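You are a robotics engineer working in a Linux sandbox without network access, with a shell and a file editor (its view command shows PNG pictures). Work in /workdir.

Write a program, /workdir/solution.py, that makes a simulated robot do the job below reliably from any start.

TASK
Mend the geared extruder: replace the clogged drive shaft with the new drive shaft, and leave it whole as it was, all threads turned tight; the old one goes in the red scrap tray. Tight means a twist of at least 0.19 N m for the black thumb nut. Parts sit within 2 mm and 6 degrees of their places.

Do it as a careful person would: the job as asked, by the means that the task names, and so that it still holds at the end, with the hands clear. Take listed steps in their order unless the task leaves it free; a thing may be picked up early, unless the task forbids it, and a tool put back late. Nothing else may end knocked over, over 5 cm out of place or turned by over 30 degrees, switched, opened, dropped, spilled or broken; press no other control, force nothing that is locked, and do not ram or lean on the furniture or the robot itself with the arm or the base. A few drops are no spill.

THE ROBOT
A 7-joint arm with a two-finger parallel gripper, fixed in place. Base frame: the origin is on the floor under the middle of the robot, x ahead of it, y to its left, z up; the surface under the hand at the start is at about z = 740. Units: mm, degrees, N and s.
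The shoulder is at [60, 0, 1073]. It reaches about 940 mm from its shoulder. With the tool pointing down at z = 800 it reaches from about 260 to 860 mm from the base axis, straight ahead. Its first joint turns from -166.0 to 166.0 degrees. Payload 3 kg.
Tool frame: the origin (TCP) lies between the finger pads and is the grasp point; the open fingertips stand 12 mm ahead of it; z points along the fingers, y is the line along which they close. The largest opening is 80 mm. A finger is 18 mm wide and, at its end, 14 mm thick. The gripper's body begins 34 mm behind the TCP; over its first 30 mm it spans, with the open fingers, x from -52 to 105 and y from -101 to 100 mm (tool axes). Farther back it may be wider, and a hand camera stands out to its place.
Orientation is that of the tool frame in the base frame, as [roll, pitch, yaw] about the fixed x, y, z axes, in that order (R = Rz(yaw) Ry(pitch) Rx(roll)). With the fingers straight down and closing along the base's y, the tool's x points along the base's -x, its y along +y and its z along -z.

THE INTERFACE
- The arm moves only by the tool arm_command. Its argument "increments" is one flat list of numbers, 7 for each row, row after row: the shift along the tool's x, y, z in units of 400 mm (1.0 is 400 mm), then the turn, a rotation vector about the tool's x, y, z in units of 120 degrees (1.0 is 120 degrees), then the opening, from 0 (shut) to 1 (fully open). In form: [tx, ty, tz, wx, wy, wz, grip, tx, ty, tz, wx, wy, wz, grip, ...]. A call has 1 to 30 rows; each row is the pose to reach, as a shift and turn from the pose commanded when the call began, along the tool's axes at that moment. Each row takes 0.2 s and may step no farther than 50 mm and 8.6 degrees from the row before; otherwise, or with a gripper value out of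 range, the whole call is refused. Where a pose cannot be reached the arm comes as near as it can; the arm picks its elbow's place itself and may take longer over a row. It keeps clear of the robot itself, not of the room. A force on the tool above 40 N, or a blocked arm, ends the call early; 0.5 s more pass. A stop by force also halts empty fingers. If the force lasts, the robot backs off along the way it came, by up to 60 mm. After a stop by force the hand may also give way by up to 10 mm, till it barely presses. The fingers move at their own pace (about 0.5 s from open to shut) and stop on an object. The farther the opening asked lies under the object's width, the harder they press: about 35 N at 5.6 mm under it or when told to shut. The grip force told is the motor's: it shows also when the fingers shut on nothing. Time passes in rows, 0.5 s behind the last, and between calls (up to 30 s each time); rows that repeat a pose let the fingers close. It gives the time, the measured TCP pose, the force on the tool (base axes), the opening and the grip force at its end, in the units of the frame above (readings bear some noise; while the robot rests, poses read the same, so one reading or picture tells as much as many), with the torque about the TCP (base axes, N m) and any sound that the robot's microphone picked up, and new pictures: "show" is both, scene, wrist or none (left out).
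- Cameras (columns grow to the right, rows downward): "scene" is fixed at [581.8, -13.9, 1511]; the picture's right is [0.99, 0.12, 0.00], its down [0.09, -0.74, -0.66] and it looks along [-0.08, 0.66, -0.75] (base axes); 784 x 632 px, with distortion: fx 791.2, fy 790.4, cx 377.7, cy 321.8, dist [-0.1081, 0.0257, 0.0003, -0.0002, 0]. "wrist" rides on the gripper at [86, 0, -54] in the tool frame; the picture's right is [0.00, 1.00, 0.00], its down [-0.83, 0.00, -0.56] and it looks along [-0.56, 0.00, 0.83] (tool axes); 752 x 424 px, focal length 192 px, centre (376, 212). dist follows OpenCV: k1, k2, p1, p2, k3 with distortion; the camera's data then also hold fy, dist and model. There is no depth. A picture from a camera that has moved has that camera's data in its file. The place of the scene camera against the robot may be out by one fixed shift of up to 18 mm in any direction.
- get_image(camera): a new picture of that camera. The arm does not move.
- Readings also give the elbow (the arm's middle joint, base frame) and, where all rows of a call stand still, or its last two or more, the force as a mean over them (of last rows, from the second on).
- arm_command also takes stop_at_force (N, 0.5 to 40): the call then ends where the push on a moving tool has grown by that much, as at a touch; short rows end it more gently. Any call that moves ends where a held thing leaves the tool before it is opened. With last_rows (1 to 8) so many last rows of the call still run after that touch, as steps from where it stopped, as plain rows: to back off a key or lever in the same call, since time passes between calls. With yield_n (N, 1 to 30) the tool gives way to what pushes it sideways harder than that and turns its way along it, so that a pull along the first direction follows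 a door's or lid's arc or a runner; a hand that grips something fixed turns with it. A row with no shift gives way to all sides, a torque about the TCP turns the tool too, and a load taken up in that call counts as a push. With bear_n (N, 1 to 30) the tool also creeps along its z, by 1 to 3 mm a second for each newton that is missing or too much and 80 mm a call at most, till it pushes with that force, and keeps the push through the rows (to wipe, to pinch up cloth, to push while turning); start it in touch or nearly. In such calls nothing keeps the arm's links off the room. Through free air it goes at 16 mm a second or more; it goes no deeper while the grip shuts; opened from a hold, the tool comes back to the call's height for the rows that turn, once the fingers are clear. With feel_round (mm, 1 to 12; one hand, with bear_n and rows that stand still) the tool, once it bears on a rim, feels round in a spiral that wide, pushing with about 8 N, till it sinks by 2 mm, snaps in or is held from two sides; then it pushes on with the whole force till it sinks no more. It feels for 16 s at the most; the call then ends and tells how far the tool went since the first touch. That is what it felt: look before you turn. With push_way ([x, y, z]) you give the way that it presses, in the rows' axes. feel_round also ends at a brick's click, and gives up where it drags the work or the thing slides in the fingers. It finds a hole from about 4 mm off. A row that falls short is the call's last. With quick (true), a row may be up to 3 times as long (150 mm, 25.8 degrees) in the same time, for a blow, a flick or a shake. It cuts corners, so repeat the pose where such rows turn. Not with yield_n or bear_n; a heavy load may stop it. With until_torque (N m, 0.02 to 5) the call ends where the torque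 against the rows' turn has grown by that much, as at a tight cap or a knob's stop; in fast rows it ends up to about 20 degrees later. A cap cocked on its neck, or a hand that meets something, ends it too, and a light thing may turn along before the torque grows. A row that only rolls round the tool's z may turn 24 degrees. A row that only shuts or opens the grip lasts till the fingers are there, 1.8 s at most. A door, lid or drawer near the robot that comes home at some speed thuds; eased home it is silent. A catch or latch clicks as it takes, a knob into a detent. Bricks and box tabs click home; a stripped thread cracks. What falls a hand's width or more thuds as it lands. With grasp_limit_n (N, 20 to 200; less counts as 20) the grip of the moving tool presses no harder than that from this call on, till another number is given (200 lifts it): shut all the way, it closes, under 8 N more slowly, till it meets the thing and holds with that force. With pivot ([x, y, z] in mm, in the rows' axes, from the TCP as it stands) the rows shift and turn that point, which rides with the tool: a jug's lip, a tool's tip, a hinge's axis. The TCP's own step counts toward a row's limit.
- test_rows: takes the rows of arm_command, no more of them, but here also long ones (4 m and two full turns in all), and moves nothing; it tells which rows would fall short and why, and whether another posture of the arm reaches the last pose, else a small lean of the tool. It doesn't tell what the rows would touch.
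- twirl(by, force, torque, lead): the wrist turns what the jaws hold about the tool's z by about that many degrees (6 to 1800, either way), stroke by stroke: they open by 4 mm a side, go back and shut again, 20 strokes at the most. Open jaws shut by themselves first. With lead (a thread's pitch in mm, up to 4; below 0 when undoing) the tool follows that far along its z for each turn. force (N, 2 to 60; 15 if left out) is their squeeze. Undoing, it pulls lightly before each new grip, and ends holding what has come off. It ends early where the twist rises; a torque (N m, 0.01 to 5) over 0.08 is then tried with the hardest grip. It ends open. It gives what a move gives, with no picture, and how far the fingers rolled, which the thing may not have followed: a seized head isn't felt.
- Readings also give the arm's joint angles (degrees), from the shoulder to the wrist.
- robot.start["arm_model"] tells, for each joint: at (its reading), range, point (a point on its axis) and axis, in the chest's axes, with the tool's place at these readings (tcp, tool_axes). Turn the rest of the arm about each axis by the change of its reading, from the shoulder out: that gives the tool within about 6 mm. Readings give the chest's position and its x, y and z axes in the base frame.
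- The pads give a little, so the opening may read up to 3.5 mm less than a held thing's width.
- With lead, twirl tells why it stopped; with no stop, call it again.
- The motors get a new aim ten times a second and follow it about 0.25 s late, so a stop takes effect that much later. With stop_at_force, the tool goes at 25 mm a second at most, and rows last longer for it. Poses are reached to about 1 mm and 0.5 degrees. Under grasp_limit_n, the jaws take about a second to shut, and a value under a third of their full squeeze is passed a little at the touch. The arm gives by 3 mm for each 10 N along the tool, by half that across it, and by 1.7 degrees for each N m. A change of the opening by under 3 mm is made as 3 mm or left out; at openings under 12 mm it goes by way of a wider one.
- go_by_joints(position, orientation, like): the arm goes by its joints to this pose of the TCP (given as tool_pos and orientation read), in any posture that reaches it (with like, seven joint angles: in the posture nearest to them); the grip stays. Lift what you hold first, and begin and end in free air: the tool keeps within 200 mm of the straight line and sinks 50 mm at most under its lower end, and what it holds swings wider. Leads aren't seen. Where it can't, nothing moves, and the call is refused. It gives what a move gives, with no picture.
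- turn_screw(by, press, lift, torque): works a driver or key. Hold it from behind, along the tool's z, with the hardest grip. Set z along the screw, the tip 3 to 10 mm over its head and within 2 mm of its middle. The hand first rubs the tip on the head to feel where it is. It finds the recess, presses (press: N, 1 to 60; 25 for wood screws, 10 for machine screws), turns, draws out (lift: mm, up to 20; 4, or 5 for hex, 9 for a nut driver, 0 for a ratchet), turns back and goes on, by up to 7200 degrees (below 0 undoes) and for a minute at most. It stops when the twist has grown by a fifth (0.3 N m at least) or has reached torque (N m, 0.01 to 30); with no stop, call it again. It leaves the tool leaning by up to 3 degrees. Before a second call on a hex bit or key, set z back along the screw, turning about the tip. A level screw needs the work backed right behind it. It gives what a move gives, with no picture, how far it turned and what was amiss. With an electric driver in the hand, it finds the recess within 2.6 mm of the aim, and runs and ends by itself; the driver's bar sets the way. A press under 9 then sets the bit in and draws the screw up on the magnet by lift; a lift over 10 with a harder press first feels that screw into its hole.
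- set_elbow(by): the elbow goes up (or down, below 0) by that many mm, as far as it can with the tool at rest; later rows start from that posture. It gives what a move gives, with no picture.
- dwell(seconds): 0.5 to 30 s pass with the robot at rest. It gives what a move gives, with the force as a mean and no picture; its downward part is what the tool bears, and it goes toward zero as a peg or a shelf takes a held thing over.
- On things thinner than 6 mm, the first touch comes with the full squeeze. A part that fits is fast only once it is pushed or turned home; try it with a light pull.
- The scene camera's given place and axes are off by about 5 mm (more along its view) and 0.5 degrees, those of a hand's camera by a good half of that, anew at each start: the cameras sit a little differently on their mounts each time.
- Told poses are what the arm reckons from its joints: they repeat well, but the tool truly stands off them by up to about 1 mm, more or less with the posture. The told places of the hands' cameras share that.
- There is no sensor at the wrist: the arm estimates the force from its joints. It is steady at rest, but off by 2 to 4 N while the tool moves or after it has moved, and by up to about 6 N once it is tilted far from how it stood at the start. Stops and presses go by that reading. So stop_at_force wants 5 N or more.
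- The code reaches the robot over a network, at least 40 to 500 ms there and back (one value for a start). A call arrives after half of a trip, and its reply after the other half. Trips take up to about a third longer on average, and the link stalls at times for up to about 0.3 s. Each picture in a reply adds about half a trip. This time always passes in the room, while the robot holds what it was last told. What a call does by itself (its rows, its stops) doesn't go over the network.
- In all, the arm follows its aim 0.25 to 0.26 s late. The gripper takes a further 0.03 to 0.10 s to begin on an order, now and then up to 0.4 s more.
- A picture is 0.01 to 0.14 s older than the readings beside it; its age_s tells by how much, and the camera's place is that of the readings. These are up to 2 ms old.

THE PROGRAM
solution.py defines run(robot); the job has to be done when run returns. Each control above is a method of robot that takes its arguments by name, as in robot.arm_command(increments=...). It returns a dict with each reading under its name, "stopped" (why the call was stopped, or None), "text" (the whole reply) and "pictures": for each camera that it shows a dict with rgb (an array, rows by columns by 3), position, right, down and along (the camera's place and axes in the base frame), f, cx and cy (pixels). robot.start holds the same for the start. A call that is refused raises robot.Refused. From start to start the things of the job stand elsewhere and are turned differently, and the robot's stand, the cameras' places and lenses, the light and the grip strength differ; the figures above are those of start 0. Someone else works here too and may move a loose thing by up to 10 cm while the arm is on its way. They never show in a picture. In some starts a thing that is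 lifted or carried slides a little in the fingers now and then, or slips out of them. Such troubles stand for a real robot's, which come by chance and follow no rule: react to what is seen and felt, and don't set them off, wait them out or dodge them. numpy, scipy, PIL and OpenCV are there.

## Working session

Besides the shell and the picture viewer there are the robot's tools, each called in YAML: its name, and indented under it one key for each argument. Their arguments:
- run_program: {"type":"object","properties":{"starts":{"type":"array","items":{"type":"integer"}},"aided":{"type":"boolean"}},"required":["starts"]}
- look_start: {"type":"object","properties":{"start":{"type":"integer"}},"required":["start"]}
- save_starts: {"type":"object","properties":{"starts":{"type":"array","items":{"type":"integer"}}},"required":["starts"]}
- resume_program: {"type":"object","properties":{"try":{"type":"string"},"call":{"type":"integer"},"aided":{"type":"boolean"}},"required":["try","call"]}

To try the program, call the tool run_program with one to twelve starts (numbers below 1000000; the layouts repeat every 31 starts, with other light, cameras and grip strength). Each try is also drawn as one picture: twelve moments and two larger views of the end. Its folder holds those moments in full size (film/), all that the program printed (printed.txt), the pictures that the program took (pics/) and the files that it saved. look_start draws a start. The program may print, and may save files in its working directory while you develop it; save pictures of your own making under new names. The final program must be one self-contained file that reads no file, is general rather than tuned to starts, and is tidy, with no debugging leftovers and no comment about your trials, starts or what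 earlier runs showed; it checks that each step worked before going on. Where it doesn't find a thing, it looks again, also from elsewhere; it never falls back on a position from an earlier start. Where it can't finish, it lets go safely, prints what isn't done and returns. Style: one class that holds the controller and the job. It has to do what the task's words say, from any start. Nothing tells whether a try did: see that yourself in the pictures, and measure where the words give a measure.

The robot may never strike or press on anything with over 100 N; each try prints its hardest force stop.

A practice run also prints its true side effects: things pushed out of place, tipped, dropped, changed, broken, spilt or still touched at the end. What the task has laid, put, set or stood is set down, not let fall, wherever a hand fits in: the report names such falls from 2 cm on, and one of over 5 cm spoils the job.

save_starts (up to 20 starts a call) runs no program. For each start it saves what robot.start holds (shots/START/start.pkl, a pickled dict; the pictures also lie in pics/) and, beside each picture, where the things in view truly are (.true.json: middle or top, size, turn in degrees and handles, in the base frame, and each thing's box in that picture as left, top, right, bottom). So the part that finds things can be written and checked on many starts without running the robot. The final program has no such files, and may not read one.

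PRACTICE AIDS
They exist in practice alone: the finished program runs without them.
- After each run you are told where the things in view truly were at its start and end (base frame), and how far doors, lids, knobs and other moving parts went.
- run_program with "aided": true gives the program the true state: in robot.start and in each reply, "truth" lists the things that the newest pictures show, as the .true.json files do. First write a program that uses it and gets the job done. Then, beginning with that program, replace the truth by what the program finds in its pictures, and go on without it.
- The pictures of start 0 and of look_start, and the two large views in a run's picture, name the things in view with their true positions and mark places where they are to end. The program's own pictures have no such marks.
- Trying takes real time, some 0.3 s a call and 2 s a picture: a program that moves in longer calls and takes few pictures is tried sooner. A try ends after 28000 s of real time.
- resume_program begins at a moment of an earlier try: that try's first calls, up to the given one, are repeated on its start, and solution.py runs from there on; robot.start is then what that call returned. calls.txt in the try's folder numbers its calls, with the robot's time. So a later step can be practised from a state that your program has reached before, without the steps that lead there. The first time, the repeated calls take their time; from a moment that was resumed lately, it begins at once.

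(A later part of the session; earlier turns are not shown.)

run_program:
  starts: [2000,2003,2006,2009,2012,2015]

```text
start 2000: the program ran to its end; ended at 1168 s after 268 calls; force stops 0; side effects: none; picture: runs/070_start2000/film.png
truly, at the start (base frame, mm): idler bearing middle [100.0, 668.0, 775.0], turned 0.0 degrees; new drive shaft middle [-130.0, 637.0, 775.0], turned 130.0 degrees; green bearing cover middle [100.0, 690.0, 791.0], turned 0.0 degrees; small white gear middle [100.0, 731.0, 807.0], turned 90.0 degrees; big white gear middle [100.0, 690.0, 808.0], turned 0.0 degrees; black thumb nut middle [38.0, 690.0, 803.0], turned 0.0 degrees; black thumb nut middle [162.0, 690.0, 803.0], turned 0.0 degrees; clogged drive shaft middle [100.0, 690.0, 790.0], turned 0.0 degrees; red scrap tray top [305.0, 705.0, 744.0], turned 0.0 degrees
truly, at the end (base frame, mm): idler bearing middle [100.0, 668.0, 775.0], turned 0.0 degrees; new drive shaft middle [100.0, 690.0, 790.0], turned 118.0 degrees; green bearing cover middle [100.0, 690.0, 791.0], turned 0.0 degrees; small white gear middle [100.0, 731.0, 807.0], turned 90.0 degrees; big white gear middle [100.0, 691.0, 808.0], turned -1.0 degrees; black thumb nut middle [38.0, 690.0, 803.0], turned 110.0 degrees; black thumb nut middle [162.0, 690.0, 803.0], turned 139.0 degrees; clogged drive shaft middle [306.0, 696.0, 753.0], turned 0.0 degrees; red scrap tray top [305.0, 705.0, 744.0], turned 0.0 degrees; orange shaft holder middle [-70.0, 705.0, 747.0], turned 0.0 degrees; red scrap tray middle [305.0, 705.0, 754.0], turned 0.0 degrees; leaflet middle [47.0, 992.0, 873.0], turned -5.0 degrees; narrow terminal block middle [-226.0, 690.0, 754.0], turned 0.0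 degrees; wide terminal block middle [-260.0, 690.0, 754.0], turned 0.0 degrees; white thumb nut middle [-245.0, 785.0, 747.0], turned 0.0 degrees; white plug holder middle [-280.0, 690.0, 745.0], turned 0.0 degrees
truly, parts that move: brown pizza box inner wall turns from 90 (shut) to 0 (open) degrees: 0 at the start, 0 to 0 on the way, 0 at the end; brown pizza box wall top turns from 90 (shut) to 0 (open) degrees: -0 at the start, -0 to -0 on the way, -0 at the end; brown pizza box right front ear turns from 90 (shut) to 0 (open) degrees: -0 at the start, -0 to -0 on the way, -0 at the end; brown pizza box left front ear turns from 90 (shut) to 0 (open) degrees: -0 at the start, -0 to -0 on the way, -0 at the end; brown pizza box front wall turns from 90 (shut) to 0 (open) degrees: -0 at the start, -0 to -0 on the way, -0 at the end
The extruder is mended.

start 2003: the program ran to its end; ended at 1197 s after 297 calls; force stops 1, the hardest at 40 N; side effects: none; picture: runs/070_start2003/film.png
truly, at the start (base frame, mm): idler bearing middle [0.0, 668.0, 775.0], turned 0.0 degrees; new drive shaft middle [-130.0, 589.0, 775.0], turned 9.0 degrees; green bearing cover middle [0.0, 690.0, 791.0], turned 0.0 degrees; small white gear middle [0.0, 731.0, 807.0], turned 90.0 degrees; big white gear middle [0.0, 690.0, 808.0], turned 0.0 degrees; black thumb nut middle [-62.0, 690.0, 803.0], turned 0.0 degrees; black thumb nut middle [62.0, 690.0, 803.0], turned 0.0 degrees; clogged drive shaft middle [0.0, 690.0, 790.0], turned 0.0 degrees; red scrap tray top [205.0, 705.0, 744.0], turned 0.0 degrees; brown pizza box right front ear middle [434.0, 504.0, 741.0], turned to -0.0 degrees (shut 90.0, open 0.0); brown pizza box inner wall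 middle [380.0, 610.0, 741.0], turned to 0.0 degrees (shut 90.0, open 0.0); brown pizza box wall top middle [407.0, 610.0, 741.0], turned to -0.0 degrees (shut 90.0, open 0.0); red scrap tray middle [205.0, 705.0, 754.0], turned 0.0 degrees; brown pizza box front wall middle [435.0, 610.0, 741.0], turned to -0.0 degrees (shut 90.0, open 0.0)
truly, at the end (base frame, mm): idler bearing middle [0.0, 668.0, 775.0], turned 0.0 degrees; new drive shaft middle [1.0, 690.0, 790.0], turned 8.0 degrees; green bearing cover middle [0.0, 690.0, 791.0], turned 0.0 degrees; small white gear middle [1.0, 731.0, 807.0], turned 85.0 degrees; big white gear middle [1.0, 690.0, 808.0], turned 0.0 degrees; black thumb nut middle [-62.0, 690.0, 803.0], turned 121.0 degrees; black thumb nut middle [62.0, 690.0, 803.0], turned 174.0 degrees; clogged drive shaft middle [207.0, 697.0, 753.0], turned 1.0 degrees; red scrap tray top [205.0, 705.0, 744.0], turned 0.0 degrees; orange shaft holder middle [-170.0, 705.0, 747.0], turned 0.0 degrees; leaflet middle [-26.0, 938.0, 873.0], turned -7.0 degrees; red scrap tray middle [205.0, 705.0, 754.0], turned 0.0 degrees; narrow terminal block middle [-326.0, 690.0, 754.0], turned 0.0 degrees; wide terminal block middle [-360.0, 690.0, 754.0], turned 0.0 degrees; white thumb nut middle [-345.0, 785.0, 747.0], turned 0.0 degrees; white plug holder middle [-380.0, 690.0, 745.0], turned 0.0 degrees
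truly, parts that move: brown pizza box right front ear turns from 90 (shut) to 0 (open) degrees: -0 at the start, -0 to -0 on the way, -0 at the end; brown pizza box inner wall turns from 90 (shut) to 0 (open) degrees: 0 at the start, 0 to 0 on the way, 0 at the end; brown pizza box wall top turns from 90 (shut) to 0 (open) degrees: -0 at the start, -0 to -0 on the way, -0 at the end; brown pizza box front wall turns from 90 (shut) to 0 (open) degrees: -0 at the start, -0 to -0 on the way, -0 at the end; brown pizza box left front ear turns from 90 (shut) to 0 (open) degrees: -0 at the start, -0 to -0 on the way, -0 at the end
Mishap: the new drive shaft slipped out of the fingers.
The extruder is mended.

start 2006: the program ran to its end; ended at 1124 s after 265 calls; force stops 0; side effects: none; picture: runs/070_start2006/film.png
truly, at the start (base frame, mm): idler bearing middle [543.0, 543.0, 775.0], turned -45.0 degrees; new drive shaft middle [411.0, 569.0, 775.0], turned -89.0 degrees; green bearing cover middle [559.0, 559.0, 791.0], turned -45.0 degrees; small white gear middle [587.0, 587.0, 807.0], turned 45.0 degrees; big white gear middle [559.0, 559.0, 808.0], turned -45.0 degrees; black thumb nut middle [515.0, 602.0, 803.0], turned -45.0 degrees; black thumb nut middle [602.0, 515.0, 803.0], turned -45.0 degrees; clogged drive shaft middle [559.0, 559.0, 790.0], turned -45.0 degrees; red scrap tray top [714.0, 424.0, 744.0], turned -45.0 degrees; brown pizza box right front ear middle [734.0, 120.0, 741.0], turned to -0.0 degrees (shut 90.0, open 0.0); brown pizza box inner wall middle [771.0, 234.0, 741.0], turned to 0.0 degrees (shut 90.0, open 0.0); brown pizza box wall top middle [790.0, 214.0, 741.0], turned to -0.0 degrees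 (shut 90.0, open 0.0); brown pizza box front wall middle [810.0, 194.0, 741.0], turned to -0.0 degrees (shut 90.0, open 0.0); red scrap tray middle [714.0, 424.0, 754.0], turned -45.0 degrees
truly, at the end (base frame, mm): idler bearing middle [543.0, 543.0, 775.0], turned -45.0 degrees; new drive shaft middle [559.0, 559.0, 790.0], turned -106.0 degrees; green bearing cover middle [559.0, 559.0, 791.0], turned -45.0 degrees; small white gear middle [587.0, 587.0, 807.0], turned 45.0 degrees; big white gear middle [559.0, 559.0, 808.0], turned -45.0 degrees; black thumb nut middle [515.0, 602.0, 803.0], turned -145.0 degrees; black thumb nut middle [602.0, 515.0, 803.0], turned 95.0 degrees; clogged drive shaft middle [707.0, 417.0, 753.0], turned -46.0 degrees; red scrap tray top [715.0, 425.0, 744.0], turned -45.0 degrees; orange shaft holder middle [449.0, 689.0, 747.0], turned -45.0 degrees; red scrap tray middle [715.0, 425.0, 754.0], turned -45.0 degrees; leaflet middle [652.0, 819.0, 873.0], turned -53.0 degrees; narrow terminal block middle [328.0, 789.0, 754.0], turned -45.0 degrees; wide terminal block middle [304.0, 813.0, 754.0], turned -45.0 degrees; white thumb nut middle [382.0, 870.0, 747.0], turned -45.0 degrees; white plug holder middle [290.0, 827.0, 745.0], turned -45.0 degrees
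truly, parts that move: brown pizza box right front ear turns from 90 (shut) to 0 (open) degrees: -0 at the start, -0 to -0 on the way, -0 at the end; brown pizza box inner wall turns from 90 (shut) to 0 (open) degrees: 0 at the start, 0 to 0 on the way, 0 at the end; brown pizza box wall top turns from 90 (shut) to 0 (open) degrees: -0 at the start, -0 to -0 on the way, -0 at the end; brown pizza box front wall turns from 90 (shut) to 0 (open) degrees: -0 at the start, -0 to -0 on the way, -0 at the end; brown pizza box left front ear turns from 90 (shut) to 0 (open) degrees: -0 at the start, -0 to -0 on the way, -0 at the end
Mishap: the big gear slipped out of the fingers.
Mishap: the left thumb nut isn't where it was last seen.
The extruder is mended.

start 2009: the program ran to its end; ended at 1131 s after 262 calls; force stops 0; side effects: none; picture: runs/070_start2009/film.png
truly, at the start (base frame, mm): idler bearing middle [472.0, -614.0, 775.0], turned -135.0 degrees; new drive shaft middle [372.0, -576.0, 775.0], turned 1.0 degrees; green bearing cover middle [488.0, -629.0, 791.0], turned -135.0 degrees; small white gear middle [516.0, -658.0, 807.0], turned -45.0 degrees; big white gear middle [488.0, -629.0, 808.0], turned -135.0 degrees; black thumb nut middle [532.0, -586.0, 803.0], turned -135.0 degrees; black thumb nut middle [444.0, -673.0, 803.0], turned -135.0 degrees; clogged drive shaft middle [488.0, -629.0, 790.0], turned -135.0 degrees; red scrap tray top [353.0, -785.0, 744.0], turned -135.0 degrees
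truly, at the end (base frame, mm): idler bearing middle [472.0, -614.0, 775.0], turned -135.0 degrees; new drive shaft middle [488.0, -630.0, 790.0], turned -15.0 degrees; green bearing cover middle [488.0, -630.0, 791.0], turned -135.0 degrees; small white gear middle [517.0, -658.0, 807.0], turned -45.0 degrees; big white gear middle [488.0, -630.0, 808.0], turned -134.0 degrees; black thumb nut middle [532.0, -586.0, 803.0], turned 6.0 degrees; black thumb nut middle [444.0, -673.0, 803.0], turned 64.0 degrees; clogged drive shaft middle [348.0, -779.0, 753.0], turned -136.0 degrees; red scrap tray top [354.0, -786.0, 744.0], turned -135.0 degrees; orange shaft holder middle [619.0, -520.0, 747.0], turned -135.0 degrees; red scrap tray middle [354.0, -786.0, 754.0], turned -135.0 degrees; leaflet middle [689.0, -889.0, 873.0], turned -136.0 degrees; narrow terminal block middle [718.0, -399.0, 754.0], turned -135.0 degrees; wide terminal block middle [742.0, -375.0, 754.0], turned -135.0 degrees; white thumb nut middle [799.0, -453.0, 747.0], turned -135.0 degrees; white plug holder middle [757.0, -361.0, 745.0], turned -135.0 degrees
truly, parts that move: brown pizza box inner wall turns from 90 (shut) to 0 (open) degrees: 0 at the start, 0 to 0 on the way, 0 at the end; brown pizza box wall top turns from 90 (shut) to 0 (open) degrees: -0 at the start, -0 to -0 on the way, -0 at the end; brown pizza box right front ear turns from 90 (shut) to 0 (open) degrees: -0 at the start, -0 to -0 on the way, -0 at the end; brown pizza box left front ear turns from 90 (shut) to 0 (open) degrees: -0 at the start, -0 to -0 on the way, -0 at the end; brown pizza box front wall turns from 90 (shut) to 0 (open) degrees: -0 at the start, -0 to -0 on the way, -0 at the end
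The extruder is mended.

start 2012: the program ran to its end; ended at 1158 s after 274 calls; force stops 1, the hardest at 40 N; side effects: none; picture: runs/070_start2012/film.png
truly, at the start (base frame, mm): idler bearing middle [50.0, 718.0, 775.0], turned 0.0 degrees; new drive shaft middle [148.0, 603.0, 775.0], turned -67.0 degrees; green bearing cover middle [50.0, 740.0, 791.0], turned 0.0 degrees; small white gear middle [50.0, 781.0, 807.0], turned 90.0 degrees; big white gear middle [50.0, 740.0, 808.0], turned 0.0 degrees; black thumb nut middle [-12.0, 740.0, 803.0], turned 0.0 degrees; black thumb nut middle [112.0, 740.0, 803.0], turned 0.0 degrees; clogged drive shaft middle [50.0, 740.0, 790.0], turned 0.0 degrees; red scrap tray top [255.0, 755.0, 744.0], turned 0.0 degrees; orange shaft holder middle [-120.0, 755.0, 747.0], turned 0.0 degrees; red scrap tray middle [255.0, 755.0, 754.0], turned 0.0 degrees
truly, at the end (base frame, mm): idler bearing middle [50.0, 718.0, 775.0], turned 0.0 degrees; new drive shaft middle [50.0, 740.0, 790.0], turned -60.0 degrees; green bearing cover middle [50.0, 741.0, 791.0], turned 0.0 degrees; small white gear middle [50.0, 781.0, 807.0], turned 90.0 degrees; big white gear middle [50.0, 741.0, 808.0], turned 0.0 degrees; black thumb nut middle [-12.0, 740.0, 803.0], turned 107.0 degrees; black thumb nut middle [112.0, 740.0, 803.0], turned 105.0 degrees; clogged drive shaft middle [251.0, 747.0, 753.0], turned -20.0 degrees; red scrap tray top [255.0, 755.0, 744.0], turned 0.0 degrees; orange shaft holder middle [-120.0, 755.0, 747.0], turned 0.0 degrees; leaflet middle [-9.0, 973.0, 873.0], turned 8.0 degrees; red scrap tray middle [255.0, 755.0, 754.0], turned 0.0 degrees; narrow terminal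 block middle [-276.0, 740.0, 754.0], turned 0.0 degrees; wide terminal block middle [-310.0, 740.0, 754.0], turned 0.0 degrees; white plug holder middle [-330.0, 740.0, 745.0], turned 0.0 degrees; brown pizza box inner wall middle [430.0, 660.0, 741.0], turned to 0.0 degrees (shut 90.0, open 0.0)
truly, parts that move: brown pizza box inner wall turns from 90 (shut) to 0 (open) degrees: 0 at the start, 0 to 0 on the way, 0 at the end; brown pizza box wall top turns from 90 (shut) to 0 (open) degrees: -0 at the start, -0 to -0 on the way, -0 at the end; brown pizza box left front ear turns from 90 (shut) to 0 (open) degrees: -0 at the start, -0 to -0 on the way, -0 at the end; brown pizza box front wall turns from 90 (shut) to 0 (open) degrees: -0 at the start, -0 to -0 on the way, -0 at the end; brown pizza box right front ear turns from 90 (shut) to 0 (open) degrees: -0 at the start, -0 to -0 on the way, -0 at the end
Mishap: the left thumb nut slipped out of the fingers.
Mishap: the fingers didn't close on the big gear.
The extruder is mended.

start 2015: the program ran to its end; ended at 1185 s after 289 calls; force stops 0; side effects: none; picture: runs/070_start2015/film.png
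truly, at the start (base frame, mm): idler bearing middle [543.0, 543.0, 775.0], turned -45.0 degrees; new drive shaft middle [370.0, 605.0, 775.0], turned -26.0 degrees; green bearing cover middle [559.0, 559.0, 791.0], turned -45.0 degrees; small white gear middle [587.0, 587.0, 807.0], turned 45.0 degrees; big white gear middle [559.0, 559.0, 808.0], turned -45.0 degrees; black thumb nut middle [515.0, 602.0, 803.0], turned -45.0 degrees; black thumb nut middle [602.0, 515.0, 803.0], turned -45.0 degrees; clogged drive shaft middle [559.0, 559.0, 790.0], turned -45.0 degrees; red scrap tray top [714.0, 424.0, 744.0], turned -45.0 degrees
truly, at the end (base frame, mm): idler bearing middle [543.0, 543.0, 775.0], turned -45.0 degrees; new drive shaft middle [559.0, 559.0, 790.0], turned -47.0 degrees; green bearing cover middle [559.0, 559.0, 791.0], turned -45.0 degrees; small white gear middle [587.0, 587.0, 807.0], turned 46.0 degrees; big white gear middle [559.0, 559.0, 808.0], turned -45.0 degrees; black thumb nut middle [515.0, 602.0, 803.0], turned 97.0 degrees; black thumb nut middle [602.0, 515.0, 803.0], turned 66.0 degrees; clogged drive shaft middle [715.0, 423.0, 753.0], turned -45.0 degrees; red scrap tray top [714.0, 424.0, 744.0], turned -45.0 degrees; orange shaft holder middle [449.0, 689.0, 747.0], turned -45.0 degrees; red scrap tray middle [714.0, 424.0, 754.0], turned -45.0 degrees; leaflet middle [716.0, 787.0, 873.0], turned -45.0 degrees; narrow terminal block middle [328.0, 789.0, 754.0], turned -45.0 degrees; wide terminal block middle [304.0, 813.0, 754.0], turned -45.0 degrees; white thumb nut middle [382.0, 870.0, 747.0], turned -45.0 degrees; white plug holder middle [290.0, 827.0, 745.0], turned -45.0 degrees
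truly, parts that move: brown pizza box inner wall turns from 90 (shut) to 0 (open) degrees: 0 at the start, 0 to 0 on the way, 0 at the end; brown pizza box wall top turns from 90 (shut) to 0 (open) degrees: -0 at the start, -0 to -0 on the way, -0 at the end; brown pizza box left front ear turns from 90 (shut) to 0 (open) degrees: -0 at the start, -0 to -0 on the way, -0 at the end; brown pizza box front wall turns from 90 (shut) to 0 (open) degrees: -0 at the start, -0 to -0 on the way, -0 at the end; brown pizza box left side turns from 90 (shut) to 0 (open) degrees: 0 at the start, 0 to 0 on the way, 0 at the end; brown pizza box right front ear turns from 90 (shut) to 0 (open) degrees: -0 at the start, -0 to -0 on the way, -0 at the end
Mishap: the new drive shaft slipped out of the fingers.
The extruder is mended.
```

View /workdir/runs/070_start2003/film.png

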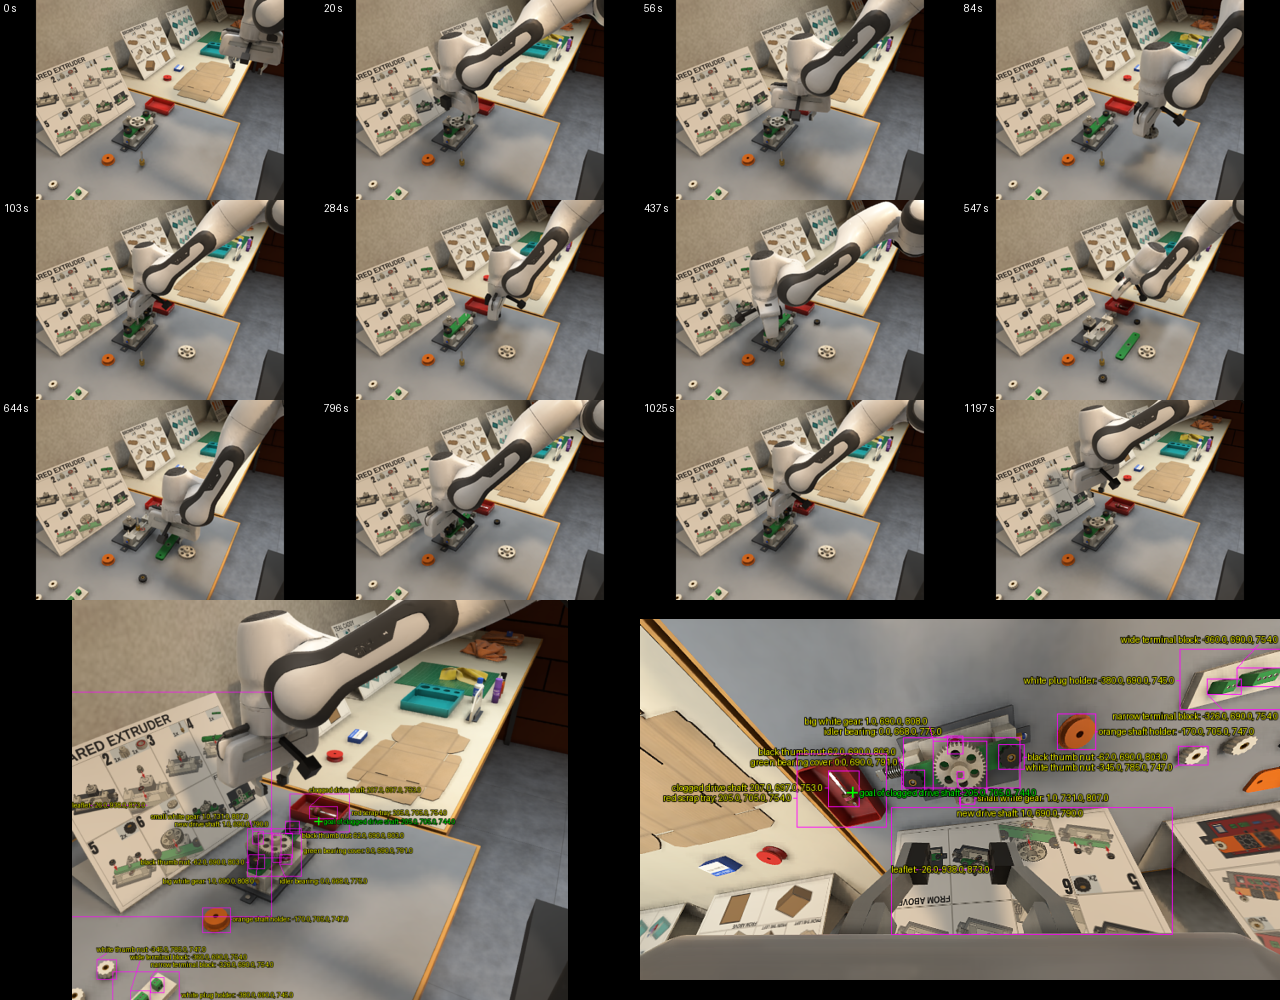

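run_program:
  starts: [2018,2021,2024,2027,2030,2033]

```text
start 2018: the program ran to its end; ended at 1249 s after 259 calls; force stops 0; side effects: none; picture: runs/071_start2018/film.png
truly, at the start (base frame, mm): idler bearing middle [543.0, 543.0, 775.0], turned -45.0 degrees; new drive shaft middle [554.0, 423.0, 775.0], turned 88.0 degrees; green bearing cover middle [559.0, 559.0, 791.0], turned -45.0 degrees; small white gear middle [587.0, 587.0, 807.0], turned 45.0 degrees; big white gear middle [559.0, 559.0, 808.0], turned -45.0 degrees; black thumb nut middle [515.0, 602.0, 803.0], turned -45.0 degrees; black thumb nut middle [602.0, 515.0, 803.0], turned -45.0 degrees; clogged drive shaft middle [559.0, 559.0, 790.0], turned -45.0 degrees; red scrap tray top [714.0, 424.0, 744.0], turned -45.0 degrees
truly, at the end (base frame, mm): idler bearing middle [543.0, 543.0, 775.0], turned -45.0 degrees; new drive shaft middle [559.0, 559.0, 790.0], turned 73.0 degrees; green bearing cover middle [559.0, 559.0, 791.0], turned -44.0 degrees; small white gear middle [587.0, 587.0, 807.0], turned 44.0 degrees; big white gear middle [559.0, 559.0, 808.0], turned -44.0 degrees; black thumb nut middle [515.0, 602.0, 803.0], turned 67.0 degrees; black thumb nut middle [602.0, 515.0, 803.0], turned 133.0 degrees; clogged drive shaft middle [705.0, 415.0, 753.0], turned -45.0 degrees; red scrap tray top [715.0, 425.0, 744.0], turned -45.0 degrees; orange shaft holder middle [449.0, 689.0, 747.0], turned -45.0 degrees; red scrap tray middle [715.0, 425.0, 754.0], turned -45.0 degrees; leaflet middle [691.0, 818.0, 873.0], turned -43.0 degrees; narrow terminal block middle [328.0, 789.0, 754.0], turned -45.0 degrees; wide terminal block middle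 [304.0, 813.0, 754.0], turned -45.0 degrees; white thumb nut middle [382.0, 870.0, 747.0], turned -45.0 degrees; white plug holder middle [290.0, 827.0, 745.0], turned -45.0 degrees
truly, parts that move: brown pizza box inner wall turns from 90 (shut) to 0 (open) degrees: 0 at the start, 0 to 0 on the way, 0 at the end; brown pizza box wall top turns from 90 (shut) to 0 (open) degrees: -0 at the start, -0 to -0 on the way, -0 at the end; brown pizza box left front ear turns from 90 (shut) to 0 (open) degrees: -0 at the start, -0 to -0 on the way, -0 at the end; brown pizza box front wall turns from 90 (shut) to 0 (open) degrees: -0 at the start, -0 to -0 on the way, -0 at the end; brown pizza box right front ear turns from 90 (shut) to 0 (open) degrees: -0 at the start, -0 to -0 on the way, -0 at the end
The extruder is mended.

start 2021: the program ran to its end; ended at 1165 s after 258 calls; force stops 0; side effects: none; picture: runs/071_start2021/film.png
truly, at the start (base frame, mm): idler bearing middle [100.0, 718.0, 775.0], turned 0.0 degrees; new drive shaft middle [-50.0, 693.0, 775.0], turned -102.0 degrees; green bearing cover middle [100.0, 740.0, 791.0], turned 0.0 degrees; small white gear middle [100.0, 781.0, 807.0], turned 90.0 degrees; big white gear middle [100.0, 740.0, 808.0], turned 0.0 degrees; black thumb nut middle [38.0, 740.0, 803.0], turned 0.0 degrees; black thumb nut middle [162.0, 740.0, 803.0], turned 0.0 degrees; clogged drive shaft middle [100.0, 740.0, 790.0], turned 0.0 degrees; red scrap tray top [112.0, 634.0, 744.0], turned -75.0 degrees; red scrap tray middle [112.0, 634.0, 754.0], turned -75.0 degrees; orange shaft holder middle [-70.0, 755.0, 747.0], turned 0.0 degrees; narrow terminal block middle [-226.0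, 740.0, 754.0], turned 0.0 degrees
truly, at the end (base frame, mm): idler bearing middle [100.0, 718.0, 775.0], turned 0.0 degrees; new drive shaft middle [100.0, 740.0, 790.0], turned -121.0 degrees; green bearing cover middle [99.0, 741.0, 791.0], turned 0.0 degrees; small white gear middle [100.0, 781.0, 807.0], turned 90.0 degrees; big white gear middle [99.0, 740.0, 808.0], turned 0.0 degrees; black thumb nut middle [38.0, 740.0, 803.0], turned 170.0 degrees; black thumb nut middle [162.0, 740.0, 803.0], turned 140.0 degrees; clogged drive shaft middle [114.0, 634.0, 753.0], turned -75.0 degrees; red scrap tray top [112.0, 634.0, 744.0], turned -75.0 degrees; red scrap tray middle [112.0, 634.0, 754.0], turned -75.0 degrees; orange shaft holder middle [-70.0, 755.0, 747.0], turned 0.0 degrees; leaflet middle [125.0, 1014.0, 873.0], turned -3.0 degrees; narrow terminal block middle [-226.0, 740.0, 754.0], turned 0.0 degrees; wide terminal block middle [-260.0, 740.0, 754.0], turned 0.0 degrees; white thumb nut middle [-245.0, 835.0, 747.0], turned 0.0 degrees; white plug holder middle [-280.0, 740.0, 745.0], turned 0.0 degrees
truly, parts that move: brown pizza box inner wall turns from 90 (shut) to 0 (open) degrees: 0 at the start, 0 to 0 on the way, 0 at the end; brown pizza box wall top turns from 90 (shut) to 0 (open) degrees: -0 at the start, -0 to -0 on the way, -0 at the end; brown pizza box left front ear turns from 90 (shut) to 0 (open) degrees: -0 at the start, -0 to -0 on the way, -0 at the end; brown pizza box front wall turns from 90 (shut) to 0 (open) degrees: -0 at the start, -0 to -0 on the way, -0 at the end; brown pizza box right front ear turns from 90 (shut) to 0 (open) degrees: -0 at the start, -0 to -0 on the way, -0 at the end
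The extruder is mended.

start 2024: the program ran to its end; ended at 1167 s after 270 calls; force stops 0; side effects: none; picture: runs/071_start2024/film.png
truly, at the start (base frame, mm): idler bearing middle [100.0, 668.0, 775.0], turned 0.0 degrees; new drive shaft middle [-118.0, 764.0, 775.0], turned -94.0 degrees; green bearing cover middle [100.0, 690.0, 791.0], turned 0.0 degrees; small white gear middle [100.0, 731.0, 807.0], turned 90.0 degrees; big white gear middle [100.0, 690.0, 808.0], turned 0.0 degrees; black thumb nut middle [38.0, 690.0, 803.0], turned 0.0 degrees; black thumb nut middle [162.0, 690.0, 803.0], turned 0.0 degrees; clogged drive shaft middle [100.0, 690.0, 790.0], turned 0.0 degrees; red scrap tray top [305.0, 705.0, 744.0], turned 0.0 degrees
truly, at the end (base frame, mm): idler bearing middle [100.0, 668.0, 775.0], turned 0.0 degrees; new drive shaft middle [100.0, 690.0, 790.0], turned -122.0 degrees; green bearing cover middle [100.0, 690.0, 791.0], turned -1.0 degrees; small white gear middle [100.0, 731.0, 807.0], turned 90.0 degrees; big white gear middle [100.0, 690.0, 808.0], turned 0.0 degrees; black thumb nut middle [38.0, 690.0, 803.0], turned 143.0 degrees; black thumb nut middle [162.0, 690.0, 803.0], turned 171.0 degrees; clogged drive shaft middle [304.0, 697.0, 753.0], turned 0.0 degrees; red scrap tray top [305.0, 705.0, 744.0], turned 0.0 degrees; orange shaft holder middle [-70.0, 705.0, 747.0], turned 0.0 degrees; red scrap tray middle [305.0, 705.0, 754.0], turned 0.0 degrees; leaflet middle [-3.0, 981.0, 873.0], turned -5.0 degrees; narrow terminal block middle [-226.0, 690.0, 754.0], turned 0.0 degrees; wide terminal block middle [-260.0, 690.0, 754.0], turned 0.0 degrees; white thumb nut middle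 [-245.0, 785.0, 747.0], turned 0.0 degrees; white plug holder middle [-280.0, 690.0, 745.0], turned 0.0 degrees
truly, parts that move: brown pizza box inner wall turns from 90 (shut) to 0 (open) degrees: 0 at the start, 0 to 0 on the way, 0 at the end; brown pizza box wall top turns from 90 (shut) to 0 (open) degrees: -0 at the start, -0 to -0 on the way, -0 at the end; brown pizza box left front ear turns from 90 (shut) to 0 (open) degrees: -0 at the start, -0 to -0 on the way, -0 at the end; brown pizza box front wall turns from 90 (shut) to 0 (open) degrees: -0 at the start, -0 to -0 on the way, -0 at the end; brown pizza box right front ear turns from 90 (shut) to 0 (open) degrees: -0 at the start, -0 to -0 on the way, -0 at the end; brown pizza box left side turns from 90 (shut) to 0 (open) degrees: 0 at the start, 0 to 0 on the way, 0 at the end
The extruder is mended.

start 2027: the program ran to its end; ended at 1305 s after 286 calls; force stops 0; side effects: none; picture: runs/071_start2027/film.png
truly, at the start (base frame, mm): idler bearing middle [508.0, 437.0, 775.0], turned -45.0 degrees; new drive shaft middle [542.0, 635.0, 775.0], turned -129.0 degrees; green bearing cover middle [523.0, 453.0, 791.0], turned -45.0 degrees; small white gear middle [552.0, 481.0, 807.0], turned 45.0 degrees; big white gear middle [523.0, 453.0, 808.0], turned -45.0 degrees; black thumb nut middle [479.0, 496.0, 803.0], turned -45.0 degrees; black thumb nut middle [567.0, 409.0, 803.0], turned -45.0 degrees; clogged drive shaft middle [523.0, 453.0, 790.0], turned -45.0 degrees; red scrap tray top [605.0, 549.0, 744.0], turned -146.0 degrees; orange shaft holder middle [414.0, 583.0, 747.0], turned -45.0 degrees; narrow terminal block middle [293.0, 683.0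, 754.0], turned -45.0 degrees
truly, at the end (base frame, mm): idler bearing middle [508.0, 437.0, 775.0], turned -45.0 degrees; new drive shaft middle [523.0, 453.0, 790.0], turned -163.0 degrees; green bearing cover middle [523.0, 453.0, 791.0], turned -45.0 degrees; small white gear middle [552.0, 481.0, 807.0], turned 38.0 degrees; big white gear middle [523.0, 453.0, 808.0], turned -44.0 degrees; black thumb nut middle [479.0, 496.0, 803.0], turned 122.0 degrees; black thumb nut middle [567.0, 409.0, 803.0], turned 95.0 degrees; clogged drive shaft middle [602.0, 553.0, 753.0], turned 54.0 degrees; red scrap tray top [605.0, 549.0, 744.0], turned -145.0 degrees; red scrap tray middle [605.0, 549.0, 754.0], turned -145.0 degrees; orange shaft holder middle [414.0, 583.0, 747.0], turned -45.0 degrees; leaflet middle [694.0, 713.0, 873.0], turned -48.0 degrees; narrow terminal block middle [293.0, 683.0, 754.0], turned -45.0 degrees; wide terminal block middle [269.0, 707.0, 754.0], turned -45.0 degrees; white thumb nut middle [346.0, 764.0, 747.0], turned -45.0 degrees; white plug holder middle [255.0, 721.0, 745.0], turned -45.0 degrees
truly, parts that move: brown pizza box inner wall turns from 90 (shut) to 0 (open) degrees: 0 at the start, 0 to 0 on the way, 0 at the end; brown pizza box wall top turns from 90 (shut) to 0 (open) degrees: -0 at the start, -0 to -0 on the way, -0 at the end; brown pizza box left front ear turns from 90 (shut) to 0 (open) degrees: -0 at the start, -0 to -0 on the way, -0 at the end; brown pizza box front wall turns from 90 (shut) to 0 (open) degrees: -0 at the start, -0 to -0 on the way, -0 at the end; brown pizza box right front ear turns from 90 (shut) to 0 (open) degrees: -0 at the start, -0 to -0 on the way, -0 at the end
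Mishap: the big gear slipped out of the fingers.
Mishap: the left thumb nut isn't where it was last seen.
The extruder is mended.

start 2030: the program ran to its end; ended at 1241 s after 287 calls; force stops 0; side effects: none; picture: runs/071_start2030/film.png
truly, at the start (base frame, mm): idler bearing middle [437.0, 508.0, 775.0], turned -45.0 degrees; new drive shaft middle [253.0, 647.0, 775.0], turned -39.0 degrees; green bearing cover middle [453.0, 523.0, 791.0], turned -45.0 degrees; small white gear middle [481.0, 552.0, 807.0], turned 45.0 degrees; big white gear middle [453.0, 523.0, 808.0], turned -45.0 degrees; black thumb nut middle [409.0, 567.0, 803.0], turned -45.0 degrees; black thumb nut middle [496.0, 479.0, 803.0], turned -45.0 degrees; clogged drive shaft middle [453.0, 523.0, 790.0], turned -45.0 degrees; red scrap tray top [608.0, 389.0, 744.0], turned -45.0 degrees; orange shaft holder middle [343.0, 654.0, 747.0], turned -45.0 degrees; narrow terminal block middle [222.0, 754.0, 754.0], turned -45.0 degrees; wide terminal block middle [198.0, 778.0, 754.0], turned -45.0 degrees
truly, at the end (base frame, mm): idler bearing middle [437.0, 507.0, 775.0], turned -45.0 degrees; new drive shaft middle [453.0, 524.0, 790.0], turned -106.0 degrees; green bearing cover middle [453.0, 524.0, 791.0], turned -45.0 degrees; small white gear middle [481.0, 552.0, 807.0], turned 48.0 degrees; big white gear middle [453.0, 523.0, 808.0], turned -46.0 degrees; black thumb nut middle [409.0, 567.0, 803.0], turned 96.0 degrees; black thumb nut middle [496.0, 479.0, 803.0], turned -84.0 degrees; clogged drive shaft middle [600.0, 377.0, 753.0], turned -44.0 degrees; red scrap tray top [608.0, 389.0, 744.0], turned -45.0 degrees; orange shaft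 holder middle [343.0, 654.0, 747.0], turned -45.0 degrees; red scrap tray middle [608.0, 389.0, 754.0], turned -45.0 degrees; leaflet middle [693.0, 721.0, 873.0], turned -38.0 degrees; narrow terminal block middle [222.0, 754.0, 754.0], turned -45.0 degrees; wide terminal block middle [198.0, 778.0, 754.0], turned -45.0 degrees; white thumb nut middle [276.0, 834.0, 747.0], turned -45.0 degrees; white plug holder middle [184.0, 792.0, 745.0], turned -45.0 degrees
truly, parts that move: brown pizza box inner wall turns from 90 (shut) to 0 (open) degrees: 0 at the start, 0 to 0 on the way, 0 at the end; brown pizza box wall top turns from 90 (shut) to 0 (open) degrees: -0 at the start, -0 to -0 on the way, -0 at the end; brown pizza box right front ear turns from 90 (shut) to 0 (open) degrees: -0 at the start, -0 to -0 on the way, -0 at the end; brown pizza box left front ear turns from 90 (shut) to 0 (open) degrees: -0 at the start, -0 to -0 on the way, -0 at the end; brown pizza box front wall turns from 90 (shut) to 0 (open) degrees: -0 at the start, -0 to -0 on the way, -0 at the end
Mishap: the big gear isn't where it was last seen.
The extruder is mended.

start 2033: the program ran to its end; ended at 1110 s after 249 calls; force stops 0; side effects: none; picture: runs/071_start2033/film.png
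truly, at the start (base frame, mm): idler bearing middle [568.0, 100.0, 775.0], turned -90.0 degrees; new drive shaft middle [496.0, 286.0, 775.0], turned 70.0 degrees; green bearing cover middle [590.0, 100.0, 791.0], turned -90.0 degrees; small white gear middle [631.0, 100.0, 807.0], turned 0.0 degrees; big white gear middle [590.0, 100.0, 808.0], turned -90.0 degrees; black thumb nut middle [590.0, 162.0, 803.0], turned -90.0 degrees; black thumb nut middle [590.0, 38.0, 803.0], turned -90.0 degrees; clogged drive shaft middle [590.0, 100.0, 790.0], turned -90.0 degrees; red scrap tray top [711.0, 40.0, 744.0], turned 5.0 degrees; brown pizza box inner wall middle [510.0, -279.0, 741.0], turned to 0.0 degrees (shut 90.0, open 0.0); brown pizza box wall top middle [510.0, -307.0, 741.0], turned to -0.0 degrees (shut 90.0, open 0.0); brown pizza box front wall middle [510.0, -335.0, 741.0], turned to -0.0 degrees (shut 90.0, open 0.0); red scrap tray middle [711.0, 40.0, 754.0], turned 5.0 degrees; brown pizza box right front ear middle [404.0, -334.0, 741.0], turned to -0.0 degrees (shut 90.0, open 0.0)
truly, at the end (base frame, mm): idler bearing middle [568.0, 100.0, 775.0], turned -90.0 degrees; new drive shaft middle [590.0, 100.0, 790.0], turned 30.0 degrees; green bearing cover middle [590.0, 100.0, 791.0], turned -90.0 degrees; small white gear middle [631.0, 100.0, 807.0], turned 0.0 degrees; big white gear middle [590.0, 100.0, 808.0], turned -90.0 degrees; black thumb nut middle [590.0, 162.0, 803.0], turned -160.0 degrees; black thumb nut middle [590.0, 38.0, 803.0], turned -98.0 degrees; clogged drive shaft middle [711.0, 38.0, 753.0], turned -174.0 degrees; red scrap tray top [711.0, 40.0, 744.0], turned 5.0 degrees; red scrap tray middle [711.0, 40.0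, 754.0], turned 5.0 degrees; orange shaft holder middle [605.0, 270.0, 747.0], turned -90.0 degrees; leaflet middle [899.0, 167.0, 873.0], turned -81.0 degrees; narrow terminal block middle [590.0, 426.0, 754.0], turned -90.0 degrees; wide terminal block middle [590.0, 460.0, 754.0], turned -90.0 degrees; white thumb nut middle [685.0, 445.0, 747.0], turned -90.0 degrees; white plug holder middle [590.0, 480.0, 745.0], turned -90.0 degrees
truly, parts that move: brown pizza box inner wall turns from 90 (shut) to 0 (open) degrees: 0 at the start, 0 to 0 on the way, 0 at the end; brown pizza box wall top turns from 90 (shut) to 0 (open) degrees: -0 at the start, -0 to -0 on the way, -0 at the end; brown pizza box front wall turns from 90 (shut) to 0 (open) degrees: -0 at the start, -0 to -0 on the way, -0 at the end; brown pizza box right front ear turns from 90 (shut) to 0 (open) degrees: -0 at the start, -0 to -0 on the way, -0 at the end; brown pizza box left front ear turns from 90 (shut) to 0 (open) degrees: -0 at the start, -0 to -0 on the way, -0 at the end
The extruder is mended.
```

```bash
cd /workdir
md5sum solution.py
```

```text
99053f139d554581b3d9ebe7098b1533  solution.py
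```

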